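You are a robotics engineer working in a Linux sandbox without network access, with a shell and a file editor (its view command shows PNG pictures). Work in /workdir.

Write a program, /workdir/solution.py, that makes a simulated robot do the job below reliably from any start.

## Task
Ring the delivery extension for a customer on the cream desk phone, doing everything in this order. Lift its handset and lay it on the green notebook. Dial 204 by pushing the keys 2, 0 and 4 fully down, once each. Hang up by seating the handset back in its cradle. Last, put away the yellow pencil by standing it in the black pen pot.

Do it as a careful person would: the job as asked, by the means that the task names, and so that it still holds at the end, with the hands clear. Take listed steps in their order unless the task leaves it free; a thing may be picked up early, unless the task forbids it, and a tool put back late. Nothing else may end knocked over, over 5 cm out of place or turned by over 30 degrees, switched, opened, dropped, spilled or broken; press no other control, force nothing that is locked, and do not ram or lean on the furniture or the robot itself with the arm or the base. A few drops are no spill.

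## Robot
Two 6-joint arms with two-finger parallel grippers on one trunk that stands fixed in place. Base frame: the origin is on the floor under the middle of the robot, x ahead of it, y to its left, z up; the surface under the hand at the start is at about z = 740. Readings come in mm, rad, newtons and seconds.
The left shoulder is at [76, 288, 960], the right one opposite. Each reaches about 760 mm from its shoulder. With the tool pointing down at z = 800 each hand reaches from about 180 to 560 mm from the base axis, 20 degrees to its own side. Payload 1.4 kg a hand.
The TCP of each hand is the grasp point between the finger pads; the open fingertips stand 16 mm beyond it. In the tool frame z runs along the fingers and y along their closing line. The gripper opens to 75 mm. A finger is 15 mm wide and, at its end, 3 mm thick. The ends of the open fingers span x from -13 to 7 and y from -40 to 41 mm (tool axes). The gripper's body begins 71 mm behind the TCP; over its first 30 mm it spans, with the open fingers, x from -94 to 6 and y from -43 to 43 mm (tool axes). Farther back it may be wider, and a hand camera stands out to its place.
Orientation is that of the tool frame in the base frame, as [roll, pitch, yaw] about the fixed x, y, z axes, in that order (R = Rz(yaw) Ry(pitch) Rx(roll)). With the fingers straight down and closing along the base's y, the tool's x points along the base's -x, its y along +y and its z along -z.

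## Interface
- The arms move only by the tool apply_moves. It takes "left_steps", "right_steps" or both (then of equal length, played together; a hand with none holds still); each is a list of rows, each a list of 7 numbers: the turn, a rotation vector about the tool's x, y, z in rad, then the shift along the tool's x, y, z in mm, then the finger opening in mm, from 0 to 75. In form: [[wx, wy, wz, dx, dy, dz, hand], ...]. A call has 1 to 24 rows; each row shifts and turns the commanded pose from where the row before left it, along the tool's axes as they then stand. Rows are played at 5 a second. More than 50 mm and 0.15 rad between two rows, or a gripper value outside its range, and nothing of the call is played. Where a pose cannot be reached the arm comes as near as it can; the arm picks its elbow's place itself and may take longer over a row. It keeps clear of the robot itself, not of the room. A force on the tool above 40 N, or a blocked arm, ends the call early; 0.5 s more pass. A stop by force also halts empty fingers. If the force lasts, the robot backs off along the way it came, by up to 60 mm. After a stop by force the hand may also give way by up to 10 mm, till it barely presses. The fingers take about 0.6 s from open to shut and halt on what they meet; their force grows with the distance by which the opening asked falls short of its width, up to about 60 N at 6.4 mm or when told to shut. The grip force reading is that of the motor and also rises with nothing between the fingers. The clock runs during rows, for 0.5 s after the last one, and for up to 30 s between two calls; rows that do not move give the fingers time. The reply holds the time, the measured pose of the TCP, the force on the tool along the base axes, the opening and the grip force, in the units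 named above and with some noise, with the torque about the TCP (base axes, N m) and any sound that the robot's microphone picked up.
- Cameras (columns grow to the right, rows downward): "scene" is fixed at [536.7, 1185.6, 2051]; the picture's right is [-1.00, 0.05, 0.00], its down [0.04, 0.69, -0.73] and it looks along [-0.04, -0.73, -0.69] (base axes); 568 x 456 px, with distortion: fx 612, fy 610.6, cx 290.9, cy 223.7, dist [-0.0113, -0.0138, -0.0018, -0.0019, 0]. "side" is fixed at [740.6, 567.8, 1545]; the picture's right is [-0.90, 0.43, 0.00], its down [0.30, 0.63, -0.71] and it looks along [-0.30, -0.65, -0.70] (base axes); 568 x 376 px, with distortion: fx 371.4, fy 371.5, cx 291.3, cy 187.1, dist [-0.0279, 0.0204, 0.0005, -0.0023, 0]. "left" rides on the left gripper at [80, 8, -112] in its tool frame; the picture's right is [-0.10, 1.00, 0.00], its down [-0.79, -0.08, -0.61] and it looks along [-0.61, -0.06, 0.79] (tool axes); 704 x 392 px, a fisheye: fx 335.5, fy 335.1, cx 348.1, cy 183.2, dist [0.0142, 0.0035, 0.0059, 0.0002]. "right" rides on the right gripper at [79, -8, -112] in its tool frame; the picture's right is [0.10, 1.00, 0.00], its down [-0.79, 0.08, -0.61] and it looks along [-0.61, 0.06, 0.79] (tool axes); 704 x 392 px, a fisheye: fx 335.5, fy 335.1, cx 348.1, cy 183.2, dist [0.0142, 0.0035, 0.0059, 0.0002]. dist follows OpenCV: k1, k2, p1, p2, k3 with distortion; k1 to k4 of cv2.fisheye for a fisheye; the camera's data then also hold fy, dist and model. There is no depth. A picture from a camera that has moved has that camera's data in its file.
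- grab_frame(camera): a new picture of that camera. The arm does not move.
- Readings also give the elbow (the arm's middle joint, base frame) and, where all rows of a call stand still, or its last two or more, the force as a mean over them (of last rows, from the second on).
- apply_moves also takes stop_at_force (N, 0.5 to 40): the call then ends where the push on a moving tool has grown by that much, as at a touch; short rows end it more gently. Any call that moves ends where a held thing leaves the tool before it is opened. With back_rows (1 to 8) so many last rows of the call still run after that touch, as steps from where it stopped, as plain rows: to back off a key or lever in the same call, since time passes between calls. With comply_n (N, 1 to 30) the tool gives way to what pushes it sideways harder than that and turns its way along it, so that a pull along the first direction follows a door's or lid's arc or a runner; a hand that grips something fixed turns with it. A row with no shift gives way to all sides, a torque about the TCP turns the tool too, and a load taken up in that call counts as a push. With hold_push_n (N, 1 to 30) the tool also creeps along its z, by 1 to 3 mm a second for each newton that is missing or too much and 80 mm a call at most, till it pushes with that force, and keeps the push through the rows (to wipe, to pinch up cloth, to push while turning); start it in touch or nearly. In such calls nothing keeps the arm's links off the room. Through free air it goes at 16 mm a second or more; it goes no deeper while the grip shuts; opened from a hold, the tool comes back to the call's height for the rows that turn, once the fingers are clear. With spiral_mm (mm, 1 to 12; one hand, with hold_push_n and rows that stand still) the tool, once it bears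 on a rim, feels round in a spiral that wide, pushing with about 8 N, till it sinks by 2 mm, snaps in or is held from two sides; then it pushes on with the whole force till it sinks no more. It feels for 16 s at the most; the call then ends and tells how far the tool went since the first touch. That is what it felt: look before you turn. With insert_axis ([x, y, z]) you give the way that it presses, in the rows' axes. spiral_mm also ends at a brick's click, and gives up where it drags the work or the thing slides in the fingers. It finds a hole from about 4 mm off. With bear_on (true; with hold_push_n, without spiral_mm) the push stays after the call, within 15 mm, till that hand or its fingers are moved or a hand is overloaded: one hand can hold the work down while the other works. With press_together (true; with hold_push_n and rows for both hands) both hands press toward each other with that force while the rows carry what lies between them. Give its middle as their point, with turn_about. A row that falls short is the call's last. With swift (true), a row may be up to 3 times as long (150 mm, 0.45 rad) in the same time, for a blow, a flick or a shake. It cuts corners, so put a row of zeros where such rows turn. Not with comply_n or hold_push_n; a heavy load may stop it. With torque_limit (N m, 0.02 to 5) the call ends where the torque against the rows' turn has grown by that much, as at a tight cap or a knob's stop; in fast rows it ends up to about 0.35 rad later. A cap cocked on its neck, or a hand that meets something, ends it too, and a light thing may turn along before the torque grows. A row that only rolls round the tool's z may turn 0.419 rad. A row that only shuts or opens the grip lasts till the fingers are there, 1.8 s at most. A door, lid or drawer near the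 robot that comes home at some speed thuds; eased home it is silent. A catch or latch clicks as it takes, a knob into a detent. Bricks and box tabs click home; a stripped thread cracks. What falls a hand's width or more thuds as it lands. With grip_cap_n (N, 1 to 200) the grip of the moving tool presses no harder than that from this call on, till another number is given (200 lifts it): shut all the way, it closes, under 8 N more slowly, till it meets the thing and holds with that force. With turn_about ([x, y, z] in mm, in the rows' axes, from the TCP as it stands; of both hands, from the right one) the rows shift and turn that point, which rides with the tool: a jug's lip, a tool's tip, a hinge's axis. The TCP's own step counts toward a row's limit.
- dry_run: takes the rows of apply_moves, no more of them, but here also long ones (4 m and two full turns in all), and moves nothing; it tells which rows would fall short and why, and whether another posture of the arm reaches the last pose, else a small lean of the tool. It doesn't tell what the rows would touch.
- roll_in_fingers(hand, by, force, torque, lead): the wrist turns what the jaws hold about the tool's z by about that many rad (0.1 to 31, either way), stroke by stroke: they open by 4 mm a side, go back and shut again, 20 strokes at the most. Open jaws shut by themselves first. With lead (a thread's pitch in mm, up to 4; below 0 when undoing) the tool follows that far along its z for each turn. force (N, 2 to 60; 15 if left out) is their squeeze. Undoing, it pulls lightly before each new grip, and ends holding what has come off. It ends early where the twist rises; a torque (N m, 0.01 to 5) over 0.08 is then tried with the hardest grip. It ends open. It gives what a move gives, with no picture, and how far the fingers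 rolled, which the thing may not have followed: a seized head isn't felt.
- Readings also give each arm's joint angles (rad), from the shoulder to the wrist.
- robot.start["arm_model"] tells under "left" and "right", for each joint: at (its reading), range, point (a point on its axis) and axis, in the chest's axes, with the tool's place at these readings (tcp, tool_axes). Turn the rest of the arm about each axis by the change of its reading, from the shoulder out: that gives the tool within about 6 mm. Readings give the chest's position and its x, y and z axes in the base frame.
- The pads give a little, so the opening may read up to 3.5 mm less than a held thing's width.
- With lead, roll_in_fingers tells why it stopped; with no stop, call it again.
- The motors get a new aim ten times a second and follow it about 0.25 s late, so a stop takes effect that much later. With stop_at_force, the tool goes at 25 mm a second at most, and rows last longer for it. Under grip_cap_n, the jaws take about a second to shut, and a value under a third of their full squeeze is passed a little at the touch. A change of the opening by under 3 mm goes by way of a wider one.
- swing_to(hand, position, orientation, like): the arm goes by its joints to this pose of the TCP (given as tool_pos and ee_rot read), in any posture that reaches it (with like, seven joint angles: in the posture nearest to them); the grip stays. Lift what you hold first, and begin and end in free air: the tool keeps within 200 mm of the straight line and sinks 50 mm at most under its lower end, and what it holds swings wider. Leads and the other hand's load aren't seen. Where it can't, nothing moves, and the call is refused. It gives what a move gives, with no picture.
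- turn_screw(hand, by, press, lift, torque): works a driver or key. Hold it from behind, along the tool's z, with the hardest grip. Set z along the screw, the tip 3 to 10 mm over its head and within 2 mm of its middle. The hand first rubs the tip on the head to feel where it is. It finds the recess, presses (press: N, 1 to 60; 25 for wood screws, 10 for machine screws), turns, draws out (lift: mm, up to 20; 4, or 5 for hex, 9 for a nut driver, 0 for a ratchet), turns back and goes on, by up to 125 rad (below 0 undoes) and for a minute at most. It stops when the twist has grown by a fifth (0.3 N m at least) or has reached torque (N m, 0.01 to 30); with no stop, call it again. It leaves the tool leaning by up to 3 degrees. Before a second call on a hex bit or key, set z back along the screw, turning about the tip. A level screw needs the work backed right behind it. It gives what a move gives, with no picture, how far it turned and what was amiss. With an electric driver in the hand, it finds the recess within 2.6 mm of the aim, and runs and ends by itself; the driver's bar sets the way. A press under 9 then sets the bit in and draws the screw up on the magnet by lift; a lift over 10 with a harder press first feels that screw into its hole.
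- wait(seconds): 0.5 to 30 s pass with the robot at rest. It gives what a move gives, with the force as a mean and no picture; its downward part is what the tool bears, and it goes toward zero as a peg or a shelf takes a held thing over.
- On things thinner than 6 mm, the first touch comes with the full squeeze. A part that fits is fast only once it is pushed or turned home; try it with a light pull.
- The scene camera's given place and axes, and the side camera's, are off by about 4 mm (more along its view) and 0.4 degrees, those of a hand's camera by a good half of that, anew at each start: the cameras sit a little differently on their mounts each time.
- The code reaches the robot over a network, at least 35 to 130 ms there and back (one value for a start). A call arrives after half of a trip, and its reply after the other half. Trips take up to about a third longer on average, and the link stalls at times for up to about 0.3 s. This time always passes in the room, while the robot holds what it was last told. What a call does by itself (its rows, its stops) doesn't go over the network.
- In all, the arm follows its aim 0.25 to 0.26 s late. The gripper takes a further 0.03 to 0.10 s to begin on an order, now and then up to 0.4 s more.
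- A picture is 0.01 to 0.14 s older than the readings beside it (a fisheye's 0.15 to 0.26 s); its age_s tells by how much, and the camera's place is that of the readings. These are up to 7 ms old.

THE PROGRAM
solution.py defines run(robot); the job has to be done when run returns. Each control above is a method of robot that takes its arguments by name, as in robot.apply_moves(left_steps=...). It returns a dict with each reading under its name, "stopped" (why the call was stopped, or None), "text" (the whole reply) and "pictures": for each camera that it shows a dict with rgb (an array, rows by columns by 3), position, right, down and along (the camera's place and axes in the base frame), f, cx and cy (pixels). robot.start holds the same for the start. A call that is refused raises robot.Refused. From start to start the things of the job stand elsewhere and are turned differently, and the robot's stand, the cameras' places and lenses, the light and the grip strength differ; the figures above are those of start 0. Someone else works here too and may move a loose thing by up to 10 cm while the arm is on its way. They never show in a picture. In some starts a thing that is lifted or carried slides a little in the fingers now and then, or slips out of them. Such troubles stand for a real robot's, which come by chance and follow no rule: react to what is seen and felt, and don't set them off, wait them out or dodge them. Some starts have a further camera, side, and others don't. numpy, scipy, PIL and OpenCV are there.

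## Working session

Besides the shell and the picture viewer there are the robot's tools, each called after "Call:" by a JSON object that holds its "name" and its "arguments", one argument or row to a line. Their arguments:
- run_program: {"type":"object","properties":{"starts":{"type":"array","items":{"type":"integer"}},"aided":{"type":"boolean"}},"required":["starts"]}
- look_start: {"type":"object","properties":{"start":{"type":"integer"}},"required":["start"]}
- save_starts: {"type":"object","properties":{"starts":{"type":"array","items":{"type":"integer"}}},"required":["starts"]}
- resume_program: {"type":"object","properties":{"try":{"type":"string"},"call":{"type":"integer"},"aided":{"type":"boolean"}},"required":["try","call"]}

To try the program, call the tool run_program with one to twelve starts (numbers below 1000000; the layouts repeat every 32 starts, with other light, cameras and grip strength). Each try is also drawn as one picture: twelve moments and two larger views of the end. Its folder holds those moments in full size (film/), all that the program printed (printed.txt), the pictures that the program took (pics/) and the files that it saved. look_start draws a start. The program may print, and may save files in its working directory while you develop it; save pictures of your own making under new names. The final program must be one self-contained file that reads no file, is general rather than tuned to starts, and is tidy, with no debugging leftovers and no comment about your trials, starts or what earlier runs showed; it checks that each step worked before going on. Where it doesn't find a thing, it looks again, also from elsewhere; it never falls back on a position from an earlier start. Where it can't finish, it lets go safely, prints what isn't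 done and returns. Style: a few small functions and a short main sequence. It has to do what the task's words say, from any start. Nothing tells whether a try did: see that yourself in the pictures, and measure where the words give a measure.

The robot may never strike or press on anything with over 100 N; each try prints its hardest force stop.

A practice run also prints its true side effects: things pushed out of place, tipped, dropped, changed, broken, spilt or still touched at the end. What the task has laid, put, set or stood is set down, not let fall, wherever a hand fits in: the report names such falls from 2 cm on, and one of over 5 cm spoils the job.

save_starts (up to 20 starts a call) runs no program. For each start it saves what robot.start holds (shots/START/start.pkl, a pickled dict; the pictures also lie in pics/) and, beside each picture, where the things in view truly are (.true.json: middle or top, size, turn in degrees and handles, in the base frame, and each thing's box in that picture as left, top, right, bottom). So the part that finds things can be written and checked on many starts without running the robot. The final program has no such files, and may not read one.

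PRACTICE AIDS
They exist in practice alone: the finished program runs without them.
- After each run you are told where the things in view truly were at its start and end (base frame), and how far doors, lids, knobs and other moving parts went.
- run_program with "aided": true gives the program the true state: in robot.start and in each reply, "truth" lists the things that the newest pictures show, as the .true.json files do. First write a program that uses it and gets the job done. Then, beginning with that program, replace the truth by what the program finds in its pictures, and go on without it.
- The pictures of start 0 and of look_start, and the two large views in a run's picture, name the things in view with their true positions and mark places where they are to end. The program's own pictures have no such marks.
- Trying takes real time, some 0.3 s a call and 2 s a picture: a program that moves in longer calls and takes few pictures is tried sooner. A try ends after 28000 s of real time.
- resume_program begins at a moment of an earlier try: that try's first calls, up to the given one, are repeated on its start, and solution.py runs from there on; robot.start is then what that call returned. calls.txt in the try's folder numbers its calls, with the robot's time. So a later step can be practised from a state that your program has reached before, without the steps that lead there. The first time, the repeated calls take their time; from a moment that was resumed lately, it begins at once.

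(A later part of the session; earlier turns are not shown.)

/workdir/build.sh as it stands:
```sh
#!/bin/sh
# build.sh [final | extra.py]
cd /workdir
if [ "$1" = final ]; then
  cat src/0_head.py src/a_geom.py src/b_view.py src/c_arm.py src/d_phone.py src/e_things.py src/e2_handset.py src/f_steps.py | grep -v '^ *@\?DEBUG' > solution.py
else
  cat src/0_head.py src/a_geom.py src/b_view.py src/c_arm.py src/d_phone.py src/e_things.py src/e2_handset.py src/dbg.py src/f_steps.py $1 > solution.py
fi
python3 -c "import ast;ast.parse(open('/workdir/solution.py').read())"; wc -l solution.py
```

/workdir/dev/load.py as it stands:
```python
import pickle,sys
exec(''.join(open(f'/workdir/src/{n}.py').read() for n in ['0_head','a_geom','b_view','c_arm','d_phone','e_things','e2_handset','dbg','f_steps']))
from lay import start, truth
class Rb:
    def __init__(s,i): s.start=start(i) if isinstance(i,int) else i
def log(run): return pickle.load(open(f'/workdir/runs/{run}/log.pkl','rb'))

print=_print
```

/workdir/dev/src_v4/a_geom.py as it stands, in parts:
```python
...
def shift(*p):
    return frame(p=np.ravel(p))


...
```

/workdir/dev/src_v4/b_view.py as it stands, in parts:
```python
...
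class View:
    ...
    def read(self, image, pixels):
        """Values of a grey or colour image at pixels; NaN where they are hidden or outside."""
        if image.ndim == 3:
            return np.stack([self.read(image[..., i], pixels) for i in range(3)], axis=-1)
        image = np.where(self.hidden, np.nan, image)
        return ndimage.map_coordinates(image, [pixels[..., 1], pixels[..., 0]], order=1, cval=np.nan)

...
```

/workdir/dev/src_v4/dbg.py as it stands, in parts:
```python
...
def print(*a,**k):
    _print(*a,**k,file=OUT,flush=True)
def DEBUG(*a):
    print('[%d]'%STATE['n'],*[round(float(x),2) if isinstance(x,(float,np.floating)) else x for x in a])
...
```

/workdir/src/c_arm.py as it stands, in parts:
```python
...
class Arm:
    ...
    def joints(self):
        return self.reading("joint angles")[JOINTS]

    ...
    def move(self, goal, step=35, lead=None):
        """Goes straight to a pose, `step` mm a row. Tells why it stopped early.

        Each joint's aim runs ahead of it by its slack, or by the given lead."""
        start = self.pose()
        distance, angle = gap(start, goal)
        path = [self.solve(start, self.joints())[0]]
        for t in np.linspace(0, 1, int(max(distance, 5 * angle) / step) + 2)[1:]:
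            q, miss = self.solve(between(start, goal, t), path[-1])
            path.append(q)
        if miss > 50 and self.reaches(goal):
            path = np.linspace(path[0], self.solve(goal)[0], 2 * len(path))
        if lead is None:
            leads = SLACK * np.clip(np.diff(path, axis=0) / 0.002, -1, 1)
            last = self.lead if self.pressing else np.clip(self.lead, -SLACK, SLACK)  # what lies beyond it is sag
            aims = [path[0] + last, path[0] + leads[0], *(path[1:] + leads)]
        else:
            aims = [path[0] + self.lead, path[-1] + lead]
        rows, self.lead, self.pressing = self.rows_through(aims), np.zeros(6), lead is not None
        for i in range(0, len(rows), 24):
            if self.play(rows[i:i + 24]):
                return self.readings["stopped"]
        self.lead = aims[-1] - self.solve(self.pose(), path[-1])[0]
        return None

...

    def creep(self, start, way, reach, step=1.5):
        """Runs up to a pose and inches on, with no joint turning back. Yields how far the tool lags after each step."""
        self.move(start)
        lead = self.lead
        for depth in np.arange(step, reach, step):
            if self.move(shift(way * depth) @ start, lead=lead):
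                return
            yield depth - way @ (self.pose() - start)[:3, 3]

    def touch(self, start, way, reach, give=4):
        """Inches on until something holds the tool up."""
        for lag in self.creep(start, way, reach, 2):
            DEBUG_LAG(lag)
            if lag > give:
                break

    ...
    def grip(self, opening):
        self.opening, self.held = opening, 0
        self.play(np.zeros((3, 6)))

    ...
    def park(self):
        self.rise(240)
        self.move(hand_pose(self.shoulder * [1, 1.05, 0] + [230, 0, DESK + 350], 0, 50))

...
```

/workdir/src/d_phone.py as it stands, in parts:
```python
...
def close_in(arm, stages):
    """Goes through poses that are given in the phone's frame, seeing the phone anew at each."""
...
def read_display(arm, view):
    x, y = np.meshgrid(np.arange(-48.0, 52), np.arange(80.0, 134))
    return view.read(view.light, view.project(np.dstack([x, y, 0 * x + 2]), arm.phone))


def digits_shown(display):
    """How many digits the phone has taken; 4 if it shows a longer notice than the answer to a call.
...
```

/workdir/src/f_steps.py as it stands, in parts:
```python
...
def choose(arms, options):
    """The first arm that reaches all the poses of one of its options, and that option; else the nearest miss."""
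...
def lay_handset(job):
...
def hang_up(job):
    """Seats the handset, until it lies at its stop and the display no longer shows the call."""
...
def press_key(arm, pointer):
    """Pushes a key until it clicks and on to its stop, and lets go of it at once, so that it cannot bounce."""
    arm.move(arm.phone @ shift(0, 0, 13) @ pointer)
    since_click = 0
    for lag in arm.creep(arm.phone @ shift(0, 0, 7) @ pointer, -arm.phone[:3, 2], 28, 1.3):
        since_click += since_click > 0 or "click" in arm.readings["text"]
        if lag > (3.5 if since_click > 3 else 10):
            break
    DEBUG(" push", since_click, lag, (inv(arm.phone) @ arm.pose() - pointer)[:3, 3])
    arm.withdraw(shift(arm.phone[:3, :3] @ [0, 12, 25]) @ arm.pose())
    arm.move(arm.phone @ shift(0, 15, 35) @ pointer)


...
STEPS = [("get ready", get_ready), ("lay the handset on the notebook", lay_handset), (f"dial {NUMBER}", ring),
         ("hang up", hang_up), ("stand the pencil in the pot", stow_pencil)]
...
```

Call:
{"name": "resume_program", "arguments": {
  "try": "024_start242",
  "call": 123,
  "aided": true
}}

```text
start 242: the program ran to its end; ended at 146 s after 17 calls; force stops 0; side effects: none; picture: runs/025_start242/film.png
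truly, at the start (base frame, mm): coaching phone handset middle [681.0, 139.0, 856.0], turned -90.0 degrees; notebook middle [362.0, 312.0, 746.0], turned -56.0 degrees; coaching phone two key middle [676.0, 36.0, 823.0], slid to 0.0 (shut 0.0, open 2.0); coaching phone zero key middle [641.0, 36.0, 780.0], slid to 0.0 (shut 0.0, open 2.0); coaching phone four key middle [665.0, 57.0, 809.0], slid to 0.0 (shut 0.0, open 2.0); coaching phone cradle top [696.0, 139.0, 844.0], turned -90.0 degrees; pencil middle [350.0, -41.0, 743.0], turned -180.0 degrees; pen pot middle [398.0, -224.0, 787.0], turned -70.0 degrees; ballpoint middle [373.0, -220.0, 805.0], turned 20.0 degrees; ballpoint middle [415.0, -205.0, 805.0], turned 20.0 degrees; sponge middle [560.0, -260.0, 756.0]; ticket card middle [570.0, -430.0, 740.0], turned -87.0 degrees; mug middle [590.0, -120.0, 787.0], turned 20.0 degrees; ink pad middle [714.0, -270.0, 748.0], turned -90.0 degrees; extension card middle [560.0, -590.0, 740.0], turned -94.0 degrees; pencil middle [715.0, -445.0, 743.0], turned 178.0 degrees
truly, at the end (base frame, mm): coaching phone handset middle [360.0, 302.0, 777.0], turned -71.0 degrees; notebook middle [362.0, 312.0, 746.0], turned -56.0 degrees; coaching phone two key middle [676.0, 36.0, 823.0], slid to 0.0 (shut 0.0, open 2.0); coaching phone zero key middle [641.0, 36.0, 780.0], slid to 0.0 (shut 0.0, open 2.0); coaching phone four key middle [665.0, 57.0, 809.0], slid to 0.0 (shut 0.0, open 2.0); coaching phone cradle top [696.0, 139.0, 844.0], turned -90.0 degrees; pencil middle [350.0, -41.0, 743.0], turned -180.0 degrees; pen pot middle [398.0, -224.0, 787.0], turned -70.0 degrees; coaching phone eight key middle [653.0, 36.0, 795.0], slid to 0.0 (shut 0.0, open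 2.0); coaching phone seven key middle [653.0, 57.0, 795.0], slid to 0.0 (shut 0.0, open 2.0); coaching phone star key middle [641.0, 57.0, 780.0], slid to 0.0 (shut 0.0, open 2.0); coaching phone nine key middle [653.0, 15.0, 795.0], slid to 0.0 (shut 0.0, open 2.0); coaching phone hash key middle [641.0, 15.0, 780.0], slid to 0.0 (shut 0.0, open 2.0); coaching phone five key middle [665.0, 36.0, 809.0], slid to 0.0 (shut 0.0, open 2.0); coaching phone six key middle [665.0, 15.0, 809.0], slid to 0.0 (shut 0.0, open 2.0); coaching phone one key middle [676.0, 57.0, 823.0], slid to 0.0 (shut 0.0, open 2.0)
truly, parts that move: coaching phone two key slides from 0 (shut) to 2 (open) mm: 0 at the start, 0 to 1.5 on the way, 0 at the end; coaching phone zero key slides from 0 (shut) to 2 (open) mm: 0 at the start, 0 to 1.5 on the way, 0 at the end; coaching phone four key slides from 0 (shut) to 2 (open) mm: 0 at the start, 0 to 0 on the way, 0 at the end; coaching phone redial key slides from 0 (shut) to 2 (open) mm: 0 at the start, 0 to 0 on the way, 0 at the end; coaching phone star key slides from 0 (shut) to 2 (open) mm: 0 at the start, 0 to 0 on the way, 0 at the end; coaching phone seven key slides from 0 (shut) to 2 (open) mm: 0 at the start, 0 to 0 on the way, 0 at the end; coaching phone mail key slides from 0 (shut) to 2 (open) mm: 0 at the start, 0 to 0 on the way, 0 at the end; coaching phone eight key slides from 0 (shut) to 2 (open) mm: 0 at the start, 0 to 0 on the way, 0 at the end
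[753.0, 801.0]}
    coaching phone cradle None [56.0, 200.0] {}
125 140.4 [630.1, 40.5, 791.0] []
    coaching phone handset [360.0, 302.0, 777.0] [48.0, 196.0, 39.0] {'foot_top_z': [753.0, 801.0]}
    coaching phone cradle None [56.0, 200.0] {}
 pic None None []
    coaching phone handset [360.0, 302.0, 777.0] [48.0, 196.0, 39.0] {'foot_top_z': [753.0, 801.0]}
    coaching phone cradle None [56.0, 200.0] {}
126 141.2 [630.5, 40.5, 790.9] []
    coaching phone handset [360.0, 302.0, 777.0] [48.0, 196.0, 39.0] {'foot_top_z': [753.0, 801.0]}
    coaching phone cradle None [56.0, 200.0] {}
 pic None None []
    coaching phone handset [360.0, 302.0, 777.0] [48.0, 196.0, 39.0] {'foot_top_z': [753.0, 801.0]}
    coaching phone cradle None [56.0, 200.0] {}
127 142.0 [630.6, 40.5, 791.0] []
    coaching phone handset [360.0, 302.0, 777.0] [48.0, 196.0, 39.0] {'foot_top_z': [753.0, 801.0]}
    coaching phone cradle None [56.0, 200.0] {}
 pic None None []
    coaching phone handset [360.0, 302.0, 777.0] [48.0, 196.0, 39.0] {'foot_top_z': [753.0, 801.0]}
    coaching phone cradle None [56.0, 200.0] {}
128 142.8 [630.7, 40.4, 790.9] []
    coaching phone handset [360.0, 302.0, 777.0] [48.0, 196.0, 39.0] {'foot_top_z': [753.0, 801.0]}
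    coaching phone cradle None [56.0, 200.0] {}
 pic None None []
    coaching phone handset [360.0, 302.0, 777.0] [48.0, 196.0, 39.0] {'foot_top_z': [753.0, 801.0]}
    coaching phone cradle None [56.0, 200.0] {}
129 143.6 [617.5, 37.7, 812.9] []
    coaching phone handset [360.0, 302.0, 777.0] [48.0, 196.0, 39.0] {'foot_top_z': [753.0, 801.0]}
    coaching phone cradle None [56.0, 200.0] {}
 pic None None []
    coaching phone handset [360.0, 302.0, 777.0] [48.0, 196.0, 39.0] {'foot_top_z': [753.0, 801.0]}
    coaching phone cradle None [56.0, 200.0] {}
130 144.7 [613.5, 36.4, 821.5] []
    coaching phone handset [360.0, 302.0, 777.0] [48.0, 196.0, 39.0] {'foot_top_z': [753.0, 801.0]}
    coaching phone cradle None [56.0, 200.0] {}
 pic None None []
    coaching phone handset [360.0, 302.0, 777.0] [48.0, 196.0, 39.0] {'foot_top_z': [753.0, 801.0]}
    coaching phone cradle None [56.0, 200.0] {}
131 145.8 [615.2, 40.3, 813.7] []
    coaching phone handset [360.0, 302.0, 777.0] [48.0, 196.0, 39.0] {'foot_top_z': [753.0, 801.0]}
    coaching phone cradle None [56.0, 200.0] {}
 pic None None []
    coaching phone handset [360.0, 302.0, 777.0] [48.0, 196.0, 39.0] {'foot_top_z': [753.0, 801.0]}
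    coaching phone cradle None [56.0, 200.0] {}
```

```bash
cd /workdir && ls runs/025_start242/pics | tail -20 && python3 - <<'E'
import glob,cv2,numpy as np
fs=sorted(glob.glob('runs/025_start242/pics/*right.png'))[-9:]
ims=[cv2.imread(f) for f in fs]
ims=[cv2.resize(i[0:200,200:520],None,fx=1.6,fy=1.6,interpolation=cv2.INTER_CUBIC) for i in ims]
for i,f in zip(ims,fs): cv2.putText(i,f.split('/')[-1],(5,15),0,0.5,(0,0,255))
while len(ims)%3: ims.append(ims[0]*0)
cv2.imwrite('dev/g.png',np.vstack([np.hstack(ims[i:i+3]) for i in range(0,len(ims),3)]))
E
```

```text
147_right.json
147_right.png
149_right.json
149_right.png
151_right.json
151_right.png
153_right.json
153_right.png
155_right.json
155_right.png
158_right.json
158_right.png
160_right.json
160_right.png
162_right.json
162_right.png
164_right.json
164_right.png
```

View /workdir/dev/g.png

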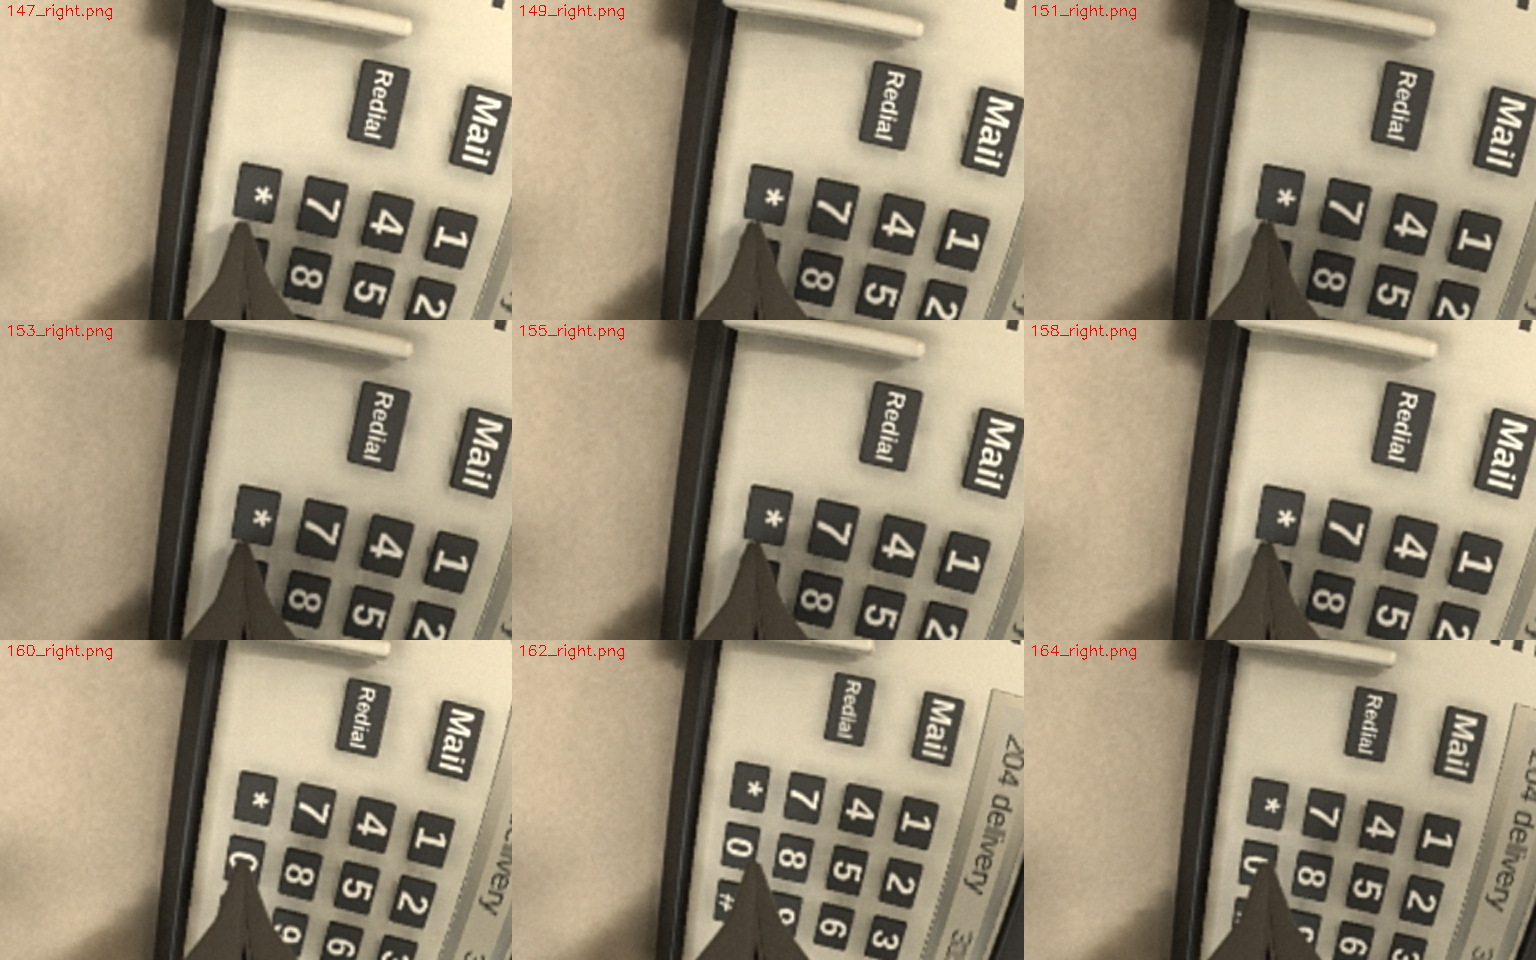

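```bash
cd /workdir && python3 - <<'E'
import glob,cv2,numpy as np
fs=sorted(glob.glob('runs/025_start242/pics/*right.png'))[-9:]
ims=[cv2.imread(f) for f in fs]
ims=[cv2.resize(np.ascontiguousarray(np.rot90(i[60:340,470:650])),None,fx=1.8,fy=1.8,interpolation=cv2.INTER_CUBIC) for i in ims]
for i,f in zip(ims,fs): cv2.putText(i,f.split('/')[-1],(5,15),0,0.5,(0,0,255))
while len(ims)%3: ims.append(ims[0]*0)
cv2.imwrite('dev/g.png',np.vstack([np.hstack(ims[i:i+3]) for i in range(0,len(ims),3)]))
E
grep -v "^  " runs/025_start242/printed.txt
```

```text
start None None []
124 139.4 [629.8, 40.6, 791.2] ['heard: click']
 pic None None []
125 140.4 [630.1, 40.5, 791.0] []
 pic None None []
126 141.2 [630.5, 40.5, 790.9] []
 pic None None []
127 142.0 [630.6, 40.5, 791.0] []
 pic None None []
128 142.8 [630.7, 40.4, 790.9] []
 pic None None []
129 143.6 [617.5, 37.7, 812.9] []
 pic None None []
130 144.7 [613.5, 36.4, 821.5] []
 pic None None []
131 145.8 [615.2, 40.3, 813.7] []
 pic None None []
```

View /workdir/dev/g.png

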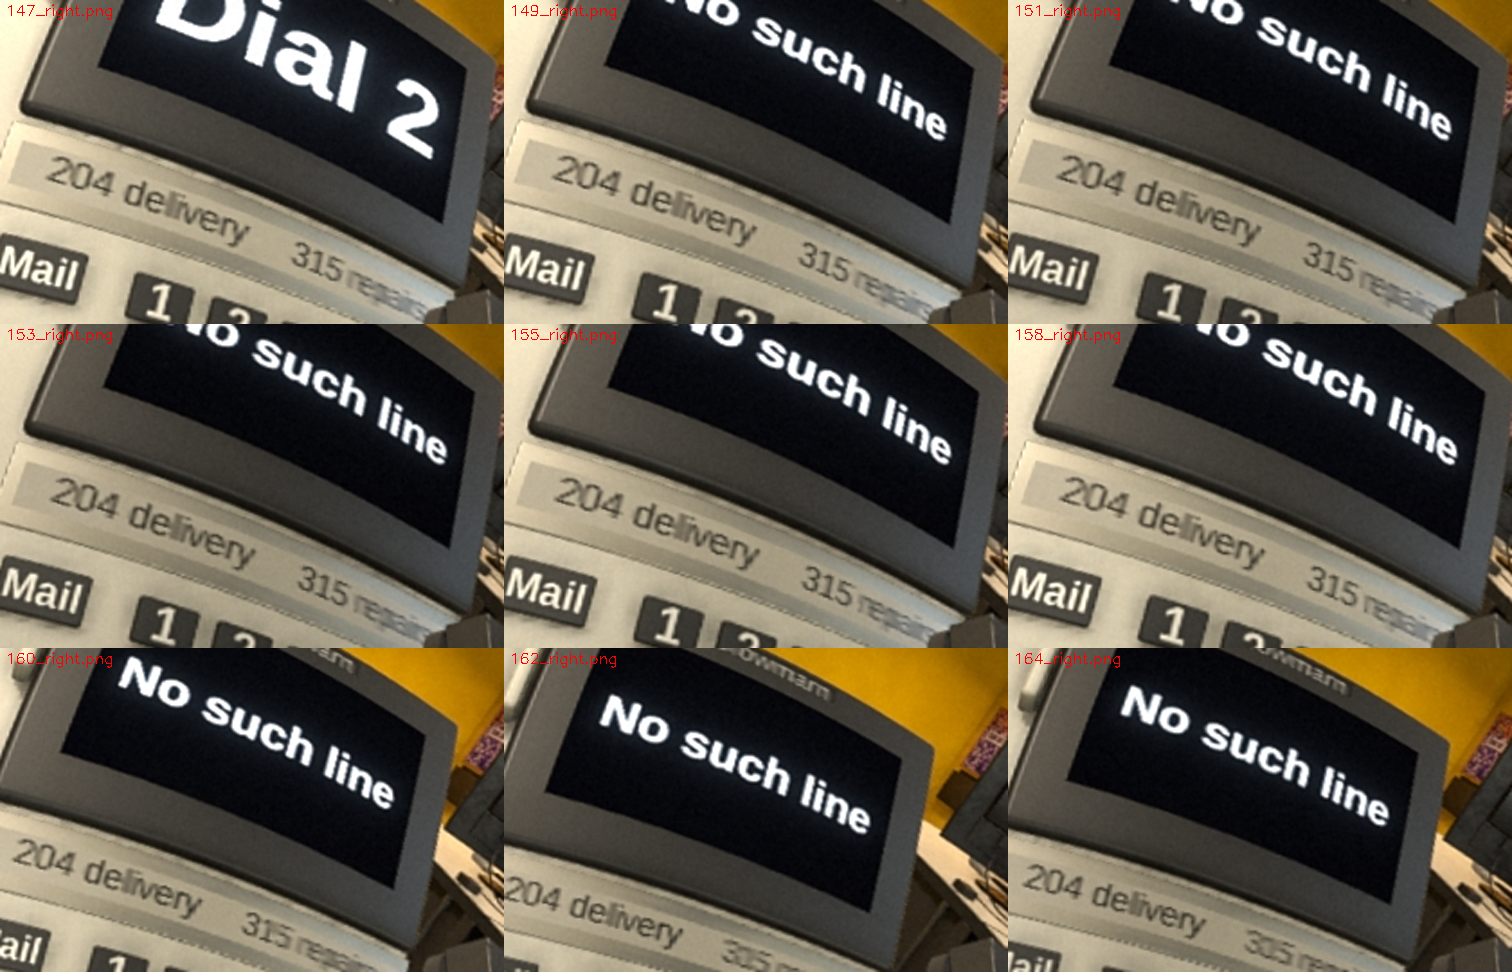

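```bash
cd /workdir && ./build.sh >/dev/null; cat runs/01[89]_*/debug.txt runs/02[0-24]_*/debug.txt | grep " push " | python3 -c "
import sys,re,numpy as np
np.set_printoptions(precision=1,suppress=True)
A=[]
for l in sys.stdin:
    v=re.findall(r'-?\d+\.?\d*',l.split('push')[1])
    if len(v)==5: A.append(list(map(float,v)))
A=np.array(A); print(len(A)); print('since,lag,x,y,z'); 
for p in (0,2,10,50,90,98,100): print(p,np.percentile(A,p,axis=0))
"; grep -n "lag\|push" runs/023_start128/debug.txt | head -30; ls runs | grep 02[0-3] | tr '\n' ' '; sed -n '/^KEYS/,/^$/p' src/d_phone.py; grep -n "def close_in" -A22 src/d_phone.py;  grep -n "def digits_shown" -A16 src/d_phone.py
```

```text
135
since,lag,x,y,z
0 [ 4.   3.5 -2.6 -2.1 -2.8]
2 [ 4.   3.6 -2.2 -1.  -2.4]
10 [ 4.   3.7 -1.5 -0.5 -1.7]
50 [ 4.   4.3 -0.5  1.1 -1. ]
90 [ 5.   5.   0.5  2.8 -0.4]
98 [6.  5.4 1.  3.9 0. ]
100 [7.  5.6 1.1 4.7 0.2]
45:[110] lag -0.59 [-6.2 -2.8  0.8]
46:[111] lag -0.4 [-12.   -5.    1.8]
47:[112] lag -0.81 [-12.2  -4.1   1.9]
48:[113] lag -0.67 [-7.  -2.4  0.4]
50:[114] lag -0.17 [-7.3 -2.6  1. ]
51:[115] lag 0.65 [-10.6  -3.4   1.3]
52:[116] lag 1.43 [-7.8 -3.3  1.3]
53:[117] lag 2.3 [-9.7 -2.8  2.9]
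54:[118] lag 3.58 [-9.4 -3.8  2.3]
55:[119] lag 4.75 [-10.1  -3.7   3.2]
56:[120] lag 5.73 [-11.8  -4.1   3. ]
57:[121] lag 6.65 [-16.7  -7.4   5. ]
58:[122] lag 8.07 [-12.   -4.5   4.7]
59:[123] lag 9.03 [-12.6  -5.    4.7]
60:[124] lag 10.28 [-13.3  -4.5   5. ]
61:[125] lag 10.88 [-13.8  -5.9   5.3]
62:[126] lag 12.15 [-14.2  -5.6   6. ]
63:[127] lag 13.1 [-16.8  -6.    7.1]
64:[128] lag 14.62 [-6.4 -1.9  7.4]
71:[143] lag -0.3 [-7.8 -3.5  2. ]
72:[144] lag -1.2 [-7.2 -3.   0.8]
73:[145] lag -0.24 [-6.6 -2.4  1.4]
74:[146] lag -0.43 [-7.1 -2.8  1.3]
75:[147] lag 0.84 [-5.7 -2.6  1.3]
77:[148] lag 1.05 [-7.5 -2.9  1.4]
78:[149] lag 1.5 [-8.4 -2.8  2.2]
79:[150] lag 2.48 [-9.1 -3.8  1.7]
80:[151] lag 3.59 [-10.   -3.7   3.2]
81:[152] lag 4.62 [-12.9  -6.3   3.2]
82:[153] lag 5.89 [-9.7 -3.3  3.1]
020_start127 020_start128 020_start129 020_start130 020_start131 020_start133 021_start129 021_start131 021_start133 021_start138 022_start224 022_start225 022_start226 022_start227 022_start228 022_start229 022_start230 022_start231 022_start232 022_start233 022_start234 022_start235 023_start128 KEYS = {name: (21.0 * (i % 3 - 1), 18.5 * (1 - i // 3)) for i, name in enumerate("123456789*0#")}
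SIDE_KEYS = [(-52.2, 18.5), (-52.2, -9.5), (55.1, 18.5), (55.1, -9.5), (55.1, -37)]
DARK_PATCHES = ([(x, y, 7.7, 5.8, 0, 1.4) for x, y in KEYS.values()]
                + [(x, y, 10.9, 6.2, 0, 1.4) for x, y in SIDE_KEYS]
                + [(1.9, 106.9, 55.4, 32.3, 2.1, 0)])  # keys and display: middle, half size, top, height
BEZEL = 57.2

105:def close_in(arm, stages):
106-    """Goes through poses that are given in the phone's frame, seeing the phone anew at each."""
107-    for _ in range(3):
108-        for stage in stages:
109-            expected = inv(arm.phone)
110-            arm.settle(arm.phone @ stage, 2.5)
111-            tool = arm.pose()
112-            view = see_phone(arm)
113-            if view is None or gap(expected @ tool, inv(arm.phone) @ arm.pose())[0] > 20:
114-                break
115-        else:
116-            return view
117-        if view is None:
118-            arm.move(arm.pose() @ shift(0, 0, -80))
119-            find_phone(arm)
120-    raise Unfinished("the phone could not be kept in sight")
121-
122-
123-def read_display(arm, view):
124-    x, y = np.meshgrid(np.arange(-48.0, 52), np.arange(80.0, 134))
125-    return view.read(view.light, view.project(np.dstack([x, y, 0 * x + 2]), arm.phone))
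126-
127-
128:def digits_shown(display):
129-    """How many digits the phone has taken; 4 if it shows a longer notice than the answer to a call.
130-
131-    The display scales its line to fit, so the letters' height tells how long the line is."""
132-    rows = np.nanmean(display**2, axis=1)
133-    weights = np.nan_to_num((rows - np.nanmin(rows)) / (np.nanmax(rows) - np.nanmin(rows)) - 0.1).clip(0)
134-    height = np.sqrt(12 * np.cov(np.arange(len(rows)), aweights=weights, ddof=0))
135-    DEBUG("text height", height)
136-    return np.sum(height < np.array([31, 23.5, 17.5, 12.1]))
137-
138-
139-def likeness(a, b):
140-    """How alike the lettering is in two readings of the display, from -1 to 1."""
141-    a, b = (text - np.nanmean(text, axis=1, keepdims=True) for text in (a[12:-12, 8:-8], b[12:-12, 8:-8]))
142-    seen = np.isfinite(a + b)
143-    return np.corrcoef(a[seen], b[seen])[0, 1] if seen.mean() > 0.2 else np.nan
144-
```

```bash
cd /workdir && cp -r src dev/src_v5 && cat > dev/ex11.py <<'E'

# experiment: what do further presses do to the display?
def stress(job):
    job.arm.park()
    arm, pointers = choose(job.arms[::-1], keypad_options)
    arm.grip(0)
    arm.move(arm.phone @ shift(0, 30, 100) @ pointers[0])
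    close_in(arm, [shift(0, 10, 55) @ pointers[0]])
    for i in range(7):
        pointer = pointers[[0,1,1,0,1,2,0][i]]
        DEBUG('shown', digits_shown(read_display(arm, close_in(arm, [shift(0, 0, 20) @ pointer]))))
        press_key(arm, pointer)
    DEBUG('shown', digits_shown(read_display(arm, close_in(arm, [shift(0, 0, 20) @ pointer]))))
    arm.robot.wait(seconds=20)
    DEBUG('shown', digits_shown(read_display(arm, close_in(arm, [shift(0, 0, 20) @ pointer]))))
STEPS[2:]=[('dial',stress)]
E
./build.sh dev/ex11.py
```

```text
1281 solution.py
```

Call:
{"name": "run_program", "arguments": {
  "starts": [242]
}}

```text
start 242: the program ran to its end; ended at 256 s after 238 calls; force stops 0; side effects: none; picture: runs/026_start242/film.png
truly, at the start (base frame, mm): coaching phone handset middle [681.0, 139.0, 856.0], turned -90.0 degrees; notebook middle [362.0, 312.0, 746.0], turned -56.0 degrees; coaching phone two key middle [676.0, 36.0, 823.0], slid to 0.0 (shut 0.0, open 2.0); coaching phone zero key middle [641.0, 36.0, 780.0], slid to 0.0 (shut 0.0, open 2.0); coaching phone four key middle [665.0, 57.0, 809.0], slid to 0.0 (shut 0.0, open 2.0); coaching phone cradle top [696.0, 139.0, 844.0], turned -90.0 degrees; pencil middle [350.0, -41.0, 743.0], turned -180.0 degrees; pen pot middle [398.0, -224.0, 787.0], turned -70.0 degrees; ballpoint middle [373.0, -220.0, 805.0], turned 20.0 degrees; ballpoint middle [415.0, -205.0, 805.0], turned 20.0 degrees; sponge middle [560.0, -260.0, 756.0]; ticket card middle [570.0, -430.0, 740.0], turned -87.0 degrees; mug middle [590.0, -120.0, 787.0], turned 20.0 degrees; ink pad middle [714.0, -270.0, 748.0], turned -90.0 degrees; extension card middle [560.0, -590.0, 740.0], turned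 -94.0 degrees; pencil middle [715.0, -445.0, 743.0], turned 178.0 degrees
truly, at the end (base frame, mm): coaching phone handset middle [363.0, 305.0, 777.0], turned -71.0 degrees; notebook middle [362.0, 312.0, 746.0], turned -56.0 degrees; coaching phone two key middle [676.0, 36.0, 823.0], slid to 0.0 (shut 0.0, open 2.0); coaching phone zero key middle [641.0, 36.0, 780.0], slid to 0.0 (shut 0.0, open 2.0); coaching phone four key middle [665.0, 57.0, 809.0], slid to 0.0 (shut 0.0, open 2.0); coaching phone cradle top [696.0, 139.0, 844.0], turned -90.0 degrees; pencil middle [350.0, -41.0, 743.0], turned -180.0 degrees; pen pot middle [398.0, -224.0, 787.0], turned -70.0 degrees; ballpoint middle [373.0, -220.0, 805.0], turned 20.0 degrees; ballpoint middle [415.0, -205.0, 805.0], turned 20.0 degrees; sponge middle [560.0, -260.0, 756.0]
truly, parts that move: coaching phone two key slides from 0 (shut) to 2 (open) mm: 0 at the start, 0 to 1.5 on the way, 0 at the end; coaching phone zero key slides from 0 (shut) to 2 (open) mm: 0 at the start, 0 to 1.5 on the way, 0 at the end; coaching phone four key slides from 0 (shut) to 2 (open) mm: 0 at the start, 0 to 1.5 on the way, 0 at the end; coaching phone redial key slides from 0 (shut) to 2 (open) mm: 0 at the start, 0 to 0 on the way, 0 at the end; coaching phone star key slides from 0 (shut) to 2 (open) mm: 0 at the start, 0 to 0 on the way, 0 at the end; coaching phone seven key slides from 0 (shut) to 2 (open) mm: 0 at the start, 0 to 0 on the way, 0 at the end; coaching phone mail key slides from 0 (shut) to 2 (open) mm: 0 at the start, 0 to 0 on the way, 0 at the end; coaching phone eight key slides from 0 (shut) to 2 (open) mm: 0 at the start, 0 to 0 on the way, 0 at the end
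```

```bash
cd /workdir && grep "shown\|push\|height\|heard" runs/026_start242/debug.txt | cut -c1-120
```

```text
[103] text height 36.8
[103] shown 0
[110]   ! 127.3 None ['heard: click']
[114]  push 5 4.13 [ 0.6  0.1 -0.6]
[121] text height 26.1
[121] shown 1
[129]   ! 143.6 None ['heard: click']
[132]  push 4 4.21 [ 0.   1.6 -0.5]
[139] text height 21.85
[139] shown 2
[148]   ! 158.9 None ['heard: click']
[151]  push 4 4.54 [ 0.2  0.6 -1.5]
[160] text height 10.39
[160] shown 4
[169]   ! 176.5 None ['heard: click']
[172]  push 4 3.89 [-1.6  0.5 -2.1]
[178] text height 10.35
[178] shown 4
[186]   ! 190.8 None ['heard: click']
[190]  push 5 4.54 [-0.3  1.1 -1.5]
[196] text height 10.27
[196] shown 4
[205]   ! 206.3 None ['heard: click']
[208]  push 4 4.17 [-0.5  0.5 -1.8]
[214] text height 10.44
[214] shown 4
[222]   ! 220.0 None ['heard: click']
[225]  push 4 3.91 [-1.2  1.7 -0.8]
[231] text height 10.44
[231] shown 4
[235] text height 10.36
[235] shown 4
```

```bash
cd /workdir && python3 - <<'E'
import sys
sys.path.insert(0,'dev'); from ed import *
sub('c_arm','''            aims = [path[0] + self.lead, path[-1] + lead]''','''            aims = np.linspace(path[0] + self.lead, path[-1] + lead, len(path))''')
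sub('c_arm','''    def creep(self, start, way, reach, step=1.5):
        """Runs up to a pose and inches on, with no joint turning back. Yields how far the tool lags after each step."""
        self.move(start)
        lead = self.lead
        for depth in np.arange(step, reach, step):
            if self.move(shift(way * depth) @ start, lead=lead):''','''    def advance(self, start, way, depths):
        """Runs up to a pose and on to each depth, with no joint turning back. Yields how far the tool lags there."""
        self.move(start)
        lead = self.lead
        for depth in depths:
            if self.move(shift(way * depth) @ start, 9, lead):''')
sub('c_arm','''self.creep(start, way, reach, 2):''','''self.advance(start, way, range(2, reach, 2)):''')
sub('f_steps','''    """Pushes a key until it clicks and on to its stop, and lets go of it at once, so that it cannot bounce."""
    arm.move(arm.phone @ shift(0, 0, 13) @ pointer)
    since_click = 0
    for lag in arm.creep(arm.phone @ shift(0, 0, 7) @ pointer, -arm.phone[:3, 2], 28, 1.3):
        since_click += since_click > 0 or "click" in arm.readings["text"]
        if lag > (3.5 if since_click > 3 else 10):
            break
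    DEBUG(" push", since_click, lag,''','''    """Pushes a key to its stop in one stroke and leaves it in another, so that it cannot bounce."""
    arm.move(arm.phone @ shift(0, 0, 13) @ pointer)
    clicked = False
    for lag in arm.advance(arm.phone @ shift(0, 0, 7) @ pointer, -arm.phone[:3, 2], range(14, 29, 3)):
        clicked = clicked or "click" in arm.readings["text"]
        DEBUG("  stroke", clicked, lag)
        if lag > (4.5 if clicked else 10):
            break
    DEBUG(" push", int(clicked), lag,''')
E
grep -n "creep\|\.touch(" src/*.py | cut -c1-150
cat > dev/ex12.py <<'E'

# experiment: dial over and over
CYCLES=3
def stress(job):
    for c in range(CYCLES):
        job.arm.park()
        arm, pointers = choose(job.arms[::-1], keypad_options)
        arm.grip(0)
        arm.move(arm.phone @ shift(0, 30, 100) @ pointers[0])
        close_in(arm, [shift(0, 10, 55) @ pointers[0]])
        order=[[0,1,2],[2,0,1],[1,2,0]][c%3]
        seen=[]
        for k in order:
            pointer = pointers[k]
            job.display=read_display(arm, close_in(arm, [shift(0, 0, 20) @ pointer]))
            seen.append(int(digits_shown(job.display)))
            if len(seen)<3 or c%3==0: press_key(arm, pointer)
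        DEBUG('CYCLE', arm.side, order, seen, 'OK' if seen==[0,1,2] else 'BAD', arm.joints()*1000)
        arm.move(arm.phone @ shift(0, 30, 100) @ pointers[-1])
        arm.park()
        if c<CYCLES-1:
            hang_up(job); lay_handset(job)
STEPS[2:]=[('dial',stress)]
E
./build.sh dev/ex12.py
cd dev; python3 - <<'E'
exec(open('load.py').read())
import glob,os,re
for d in sorted(glob.glob('../runs/02[24]_*')):
    run=os.path.basename(d); L=log(run)
    out=[]
    for l in open(d+'/debug.txt'):
        m=re.match(r'\[(\d+)\]  push',l)
        if m:
            n,k,o=L['log'][int(m.group(1))-1]; side='left' if 'left_steps' in k else 'right'
            out.append((side[0],round(o[side+'_joint angles'][3],2),round(o[side+'_joint angles'][4],2)))
    print(run,out[:3])
E
```

```text
src/c_arm.py:202:            self.touch(shift(20 * UP) @ self.taken_at, -UP, 40)
src/f_steps.py:144:    arm.touch(shift(25 * UP) @ rest @ job.held_by, -UP, 48)
src/f_steps.py:160:        arm.touch(arm.phone @ CRADLE @ shift(13, aside, 17) @ job.held_by, -arm.phone[:3, 2], 32)
src/f_steps.py:179:    arm.touch(shift(-4 * up_the_face) @ start, -up_the_face, 22)
src/f_steps.py:328:    arm.touch(pencil @ shift(0, 0, 16) @ grasp, -UP, 40)
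src/f_steps.py:350:    arm.touch(standing(pot, yaw, 22) @ pinch, -UP, 36)
1289 solution.py
022_start224 [('r', 1.11, 0.2), ('r', 1.11, 0.32), ('r', 1.0, 0.28)]
022_start225 [('r', 0.93, 0.47), ('r', 1.12, 0.39), ('r', 0.99, 0.41)]
022_start226 [('r', 0.85, 0.2), ('r', 0.88, 0.33), ('r', 0.88, 0.17)]
022_start227 [('r', 0.91, 0.26), ('r', 0.93, 0.38), ('r', 0.9, 0.24)]
022_start228 [('r', 1.02, 0.17), ('r', 1.03, 0.31), ('r', 0.9, 0.32)]
022_start229 [('r', 1.03, 0.28), ('r', 1.0, 0.43), ('r', 1.03, 0.26)]
022_start230 [('r', 0.84, 0.55), ('r', 1.03, 0.48), ('r', 0.9, 0.49)]
022_start231 [('r', 0.94, 0.35), ('r', 0.92, 0.5), ('r', 0.95, 0.33)]
022_start232 [('l', 1.91, 0.14), ('l', 2.13, -0.17), ('l', 2.04, 0.03)]
022_start233 [('r', 0.9, 0.27), ('r', 0.98, 0.34), ('r', 0.94, 0.21)]
022_start234 [('r', 0.74, 0.51), ('r', 0.75, 0.6), ('r', 0.78, 0.46)]
022_start235 [('r', 0.78, 0.37), ('r', 0.81, 0.49), ('r', 0.78, 0.35)]
024_start236 [('r', 0.84, -0.02), ('r', 0.74, 0.32), ('r', 0.85, -0.05)]
024_start237 [('r', 0.89, 0.41), ('r', 0.9, 0.53), ('r', 0.93, 0.34)]
024_start238 [('r', 0.86, 0.07), ('r', 0.79, 0.31), ('r', 0.77, 0.15)]
024_start239 [('r', 0.9, 0.27), ('r', 0.94, 0.39), ('r', 0.77, 0.42)]
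024_start240 [('r', 1.07, 0.34), ('r', 1.24, 0.27), ('r', 1.12, 0.29)]
024_start241 [('r', 0.81, 0.66), ('r', 1.2, 0.37), ('r', 0.93, 0.56)]
024_start242 [('r', 0.81, 0.35), ('r', 0.84, 0.45), ('r', 0.83, 0.33)]
024_start243 [('r', 0.87, 0.19), ('r', 0.92, 0.31), ('r', 0.93, 0.14)]
024_start244 [('r', 0.87, 0.61), ('r', 1.25, 0.33), ('r', 0.98, 0.52)]
024_start245 [('r', 0.76, 0.46), ('r', 0.98, 0.42), ('r', 0.77, 0.48)]
```

Call:
{"name": "run_program", "arguments": {
  "starts": [242,234,232]
}}

```text
start 242: the program ran to its end; ended at 500 s after 441 calls; force stops 0; side effects: none; picture: runs/027_start242/film.png
truly, at the start (base frame, mm): coaching phone handset middle [681.0, 139.0, 856.0], turned -90.0 degrees; notebook middle [362.0, 312.0, 746.0], turned -56.0 degrees; coaching phone two key middle [676.0, 36.0, 823.0], slid to 0.0 (shut 0.0, open 2.0); coaching phone zero key middle [641.0, 36.0, 780.0], slid to 0.0 (shut 0.0, open 2.0); coaching phone four key middle [665.0, 57.0, 809.0], slid to 0.0 (shut 0.0, open 2.0); coaching phone cradle top [696.0, 139.0, 844.0], turned -90.0 degrees; pencil middle [350.0, -41.0, 743.0], turned -180.0 degrees; pen pot middle [398.0, -224.0, 787.0], turned -70.0 degrees; ballpoint middle [373.0, -220.0, 805.0], turned 20.0 degrees; ballpoint middle [415.0, -205.0, 805.0], turned 20.0 degrees; sponge middle [560.0, -260.0, 756.0]; ticket card middle [570.0, -430.0, 740.0], turned -87.0 degrees; mug middle [590.0, -120.0, 787.0], turned 20.0 degrees; ink pad middle [714.0, -270.0, 748.0], turned -90.0 degrees; extension card middle [560.0, -590.0, 740.0], turned -94.0 degrees; pencil middle [715.0, -445.0, 743.0], turned 178.0 degrees
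truly, at the end (base frame, mm): coaching phone handset middle [359.0, 297.0, 777.0], turned -71.0 degrees; notebook middle [362.0, 312.0, 746.0], turned -56.0 degrees; coaching phone two key middle [677.0, 36.0, 823.0], slid to 0.0 (shut 0.0, open 2.0); coaching phone zero key middle [641.0, 36.0, 780.0], slid to 0.0 (shut 0.0, open 2.0); coaching phone four key middle [665.0, 57.0, 809.0], slid to 0.0 (shut 0.0, open 2.0); coaching phone cradle top [696.0, 139.0, 844.0], turned -90.0 degrees; pencil middle [350.0, -41.0, 743.0], turned -180.0 degrees; pen pot middle [398.0, -224.0, 787.0], turned -70.0 degrees; ballpoint middle [373.0, -220.0, 805.0], turned 20.0 degrees; ballpoint middle [415.0, -205.0, 805.0], turned 20.0 degrees; sponge middle [560.0, -260.0, 756.0]
truly, parts that move: coaching phone two key slides from 0 (shut) to 2 (open) mm: 0 at the start, 0 to 1.5 on the way, 0 at the end; coaching phone zero key slides from 0 (shut) to 2 (open) mm: 0 at the start, 0 to 1.5 on the way, 0 at the end; coaching phone four key slides from 0 (shut) to 2 (open) mm: 0 at the start, 0 to 1.5 on the way, 0 at the end; coaching phone redial key slides from 0 (shut) to 2 (open) mm: 0 at the start, 0 to 0 on the way, 0 at the end; coaching phone star key slides from 0 (shut) to 2 (open) mm: 0 at the start, 0 to 0 on the way, 0 at the end; coaching phone seven key slides from 0 (shut) to 2 (open) mm: 0 at the start, 0 to 0 on the way, 0 at the end; coaching phone mail key slides from 0 (shut) to 2 (open) mm: 0 at the start, 0 to 0 on the way, 0 at the end; coaching phone eight key slides from 0 (shut) to 2 (open) mm: 0 at the start, 0 to 0 on the way, 0 at the end

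start 234: the program ran to its end; ended at 463 s after 428 calls; force stops 0; side effects: none; picture: runs/027_start234/film.png
truly, at the start (base frame, mm): coaching phone handset middle [681.0, 89.0, 856.0], turned -90.0 degrees; notebook middle [340.0, 216.0, 746.0], turned 77.0 degrees; coaching phone two key middle [676.0, -14.0, 823.0], slid to 0.0 (shut 0.0, open 2.0); coaching phone zero key middle [641.0, -14.0, 780.0], slid to 0.0 (shut 0.0, open 2.0); coaching phone four key middle [665.0, 7.0, 809.0], slid to 0.0 (shut 0.0, open 2.0); coaching phone cradle top [696.0, 89.0, 844.0], turned -90.0 degrees; pencil middle [350.0, -91.0, 743.0], turned -180.0 degrees; pen pot middle [440.0, -108.0, 787.0], turned 18.0 degrees; ballpoint middle [435.0, -133.0, 805.0], turned 108.0 degrees; sponge middle [560.0, -310.0, 756.0]; ballpoint middle [422.0, -91.0, 805.0], turned 108.0 degrees; mug middle [590.0, -170.0, 787.0], turned 20.0 degrees; ticket card middle [570.0, -480.0, 740.0], turned -87.0 degrees; ink pad middle [714.0, -320.0, 748.0], turned -90.0 degrees; coaching phone speaker key middle [641.0, -69.0, 780.0], slid to 0.0 (shut 0.0, open 2.0); coaching phone mute key middle [658.0, -69.0, 801.0], slid to 0.0 (shut 0.0, open 2.0)
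truly, at the end (base frame, mm): coaching phone handset middle [336.0, 223.0, 772.0], turned -98.0 degrees; notebook middle [340.0, 216.0, 746.0], turned 77.0 degrees; coaching phone two key middle [677.0, -14.0, 823.0], slid to 0.0 (shut 0.0, open 2.0); coaching phone zero key middle [641.0, -14.0, 780.0], slid to 0.0 (shut 0.0, open 2.0); coaching phone four key middle [665.0, 7.0, 809.0], slid to 0.0 (shut 0.0, open 2.0); coaching phone cradle top [696.0, 89.0, 844.0], turned -90.0 degrees; pencil middle [350.0, -91.0, 743.0], turned -180.0 degrees; pen pot middle [440.0, -108.0, 787.0], turned 18.0 degrees; ballpoint middle [435.0, -133.0, 805.0], turned 108.0 degrees; ballpoint middle [422.0, -91.0, 805.0], turned 108.0 degrees; sponge middle [560.0, -310.0, 756.0]; mug middle [590.0, -170.0, 787.0], turned 20.0 degrees
truly, parts that move: coaching phone two key slides from 0 (shut) to 2 (open) mm: 0 at the start, 0 to 1.5 on the way, 0 at the end; coaching phone zero key slides from 0 (shut) to 2 (open) mm: 0 at the start, 0 to 1.5 on the way, 0 at the end; coaching phone four key slides from 0 (shut) to 2 (open) mm: 0 at the start, 0 to 1.5 on the way, 0 at the end; coaching phone speaker key slides from 0 (shut) to 2 (open) mm: 0 at the start, 0 to 0 on the way, 0 at the end; coaching phone mute key slides from 0 (shut) to 2 (open) mm: 0 at the start, 0 to 0 on the way, 0 at the end; coaching phone redial key slides from 0 (shut) to 2 (open) mm: 0 at the start, 0 to 0 on the way, 0 at the end; coaching phone star key slides from 0 (shut) to 2 (open) mm: 0 at the start, 0 to 0 on the way, 0 at the end; coaching phone seven key slides from 0 (shut) to 2 (open) mm: 0 at the start, 0 to 0 on the way, 0 at the end

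start 232: the program ran to its end; ended at 462 s after 411 calls; force stops 0; side effects: none; picture: runs/027_start232/film.png
truly, at the start (base frame, mm): coaching phone handset middle [489.0, 474.0, 856.0], turned -45.0 degrees; notebook middle [388.0, 293.0, 746.0], turned -44.0 degrees; coaching phone two key middle [559.0, 398.0, 823.0], slid to 0.0 (shut 0.0, open 2.0); coaching phone zero key middle [534.0, 372.0, 780.0], slid to 0.0 (shut 0.0, open 2.0); coaching phone four key middle [536.0, 404.0, 809.0], slid to 0.0 (shut 0.0, open 2.0); coaching phone cradle top [500.0, 484.0, 844.0], turned -45.0 degrees; pencil middle [383.0, 112.0, 743.0], turned -135.0 degrees; pen pot middle [511.0, 81.0, 787.0], turned 105.0 degrees; return form middle [350.0, 704.0, 744.0], its own corners [[175.0, 681.0, 744.0], [328.0, 529.0, 745.0], [525.0, 726.0, 744.0], [372.0, 879.0, 744.0]], 100% lying open; letter tray middle [350.0, 704.0, 772.0], turned -45.0 degrees; ballpoint middle [493.0, 64.0, 805.0], turned -165.0 degrees; ballpoint middle [536.0, 75.0, 805.0], turned -165.0 degrees; coaching phone mail key middle [522.0, 434.0, 823.0], slid to 0.0 (shut 0.0, open 2.0); coaching phone redial key middle [509.0, 422.0, 801.0], slid to 0.0 (shut 0.0, open 2.0)
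truly, at the end (base frame, mm): coaching phone handset middle [386.0, 283.0, 772.0], turned -55.0 degrees; notebook middle [388.0, 293.0, 746.0], turned -44.0 degrees; coaching phone two key middle [559.0, 398.0, 823.0], slid to 0.0 (shut 0.0, open 2.0); coaching phone zero key middle [534.0, 373.0, 780.0], slid to 0.0 (shut 0.0, open 2.0); coaching phone four key middle [536.0, 404.0, 809.0], slid to 0.0 (shut 0.0, open 2.0); coaching phone cradle top [500.0, 485.0, 844.0], turned -45.0 degrees; pencil middle [383.0, 112.0, 743.0], turned -135.0 degrees; pen pot middle [511.0, 81.0, 787.0], turned 105.0 degrees; coaching phone hook switch middle [532.0, 516.0, 901.0], slid to 0.2 (shut 0.0, open 5.0); coaching phone mail key middle [522.0, 435.0, 823.0], slid to 0.0 (shut 0.0, open 2.0); coaching phone redial key middle [509.0, 422.0, 801.0], slid to 0.0 (shut 0.0, open 2.0); coaching phone one key middle [544.0, 413.0, 823.0], slid to 0.0 (shut 0.0, open 2.0); coaching phone seven key middle [527.0, 396.0, 795.0], slid to 0.0 (shut 0.0, open 2.0); coaching phone five key middle [550.0, 390.0, 809.0], slid to 0.0 (shut 0.0, open 2.0); coaching phone star key middle [519.0, 388.0, 780.0], slid to 0.0 (shut 0.0, open 2.0); coaching phone eight key middle [542.0, 381.0, 795.0], slid to 0.0 (shut 0.0, open 2.0)
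truly, parts that move: coaching phone two key slides from 0 (shut) to 2 (open) mm: 0 at the start, 0 to 1.5 on the way, 0 at the end; coaching phone zero key slides from 0 (shut) to 2 (open) mm: 0 at the start, 0 to 1.5 on the way, 0 at the end; coaching phone four key slides from 0 (shut) to 2 (open) mm: 0 at the start, 0 to 1.5 on the way, 0 at the end; coaching phone mail key slides from 0 (shut) to 2 (open) mm: 0 at the start, 0 to 0 on the way, 0 at the end; coaching phone redial key slides from 0 (shut) to 2 (open) mm: 0 at the start, 0 to 0 on the way, 0 at the end; coaching phone one key slides from 0 (shut) to 2 (open) mm: 0 at the start, 0 to 0 on the way, 0 at the end; coaching phone seven key slides from 0 (shut) to 2 (open) mm: 0 at the start, 0 to 0 on the way, 0 at the end; coaching phone five key slides from 0 (shut) to 2 (open) mm: 0 at the start, 0 to 0 on the way, 0 at the end
```

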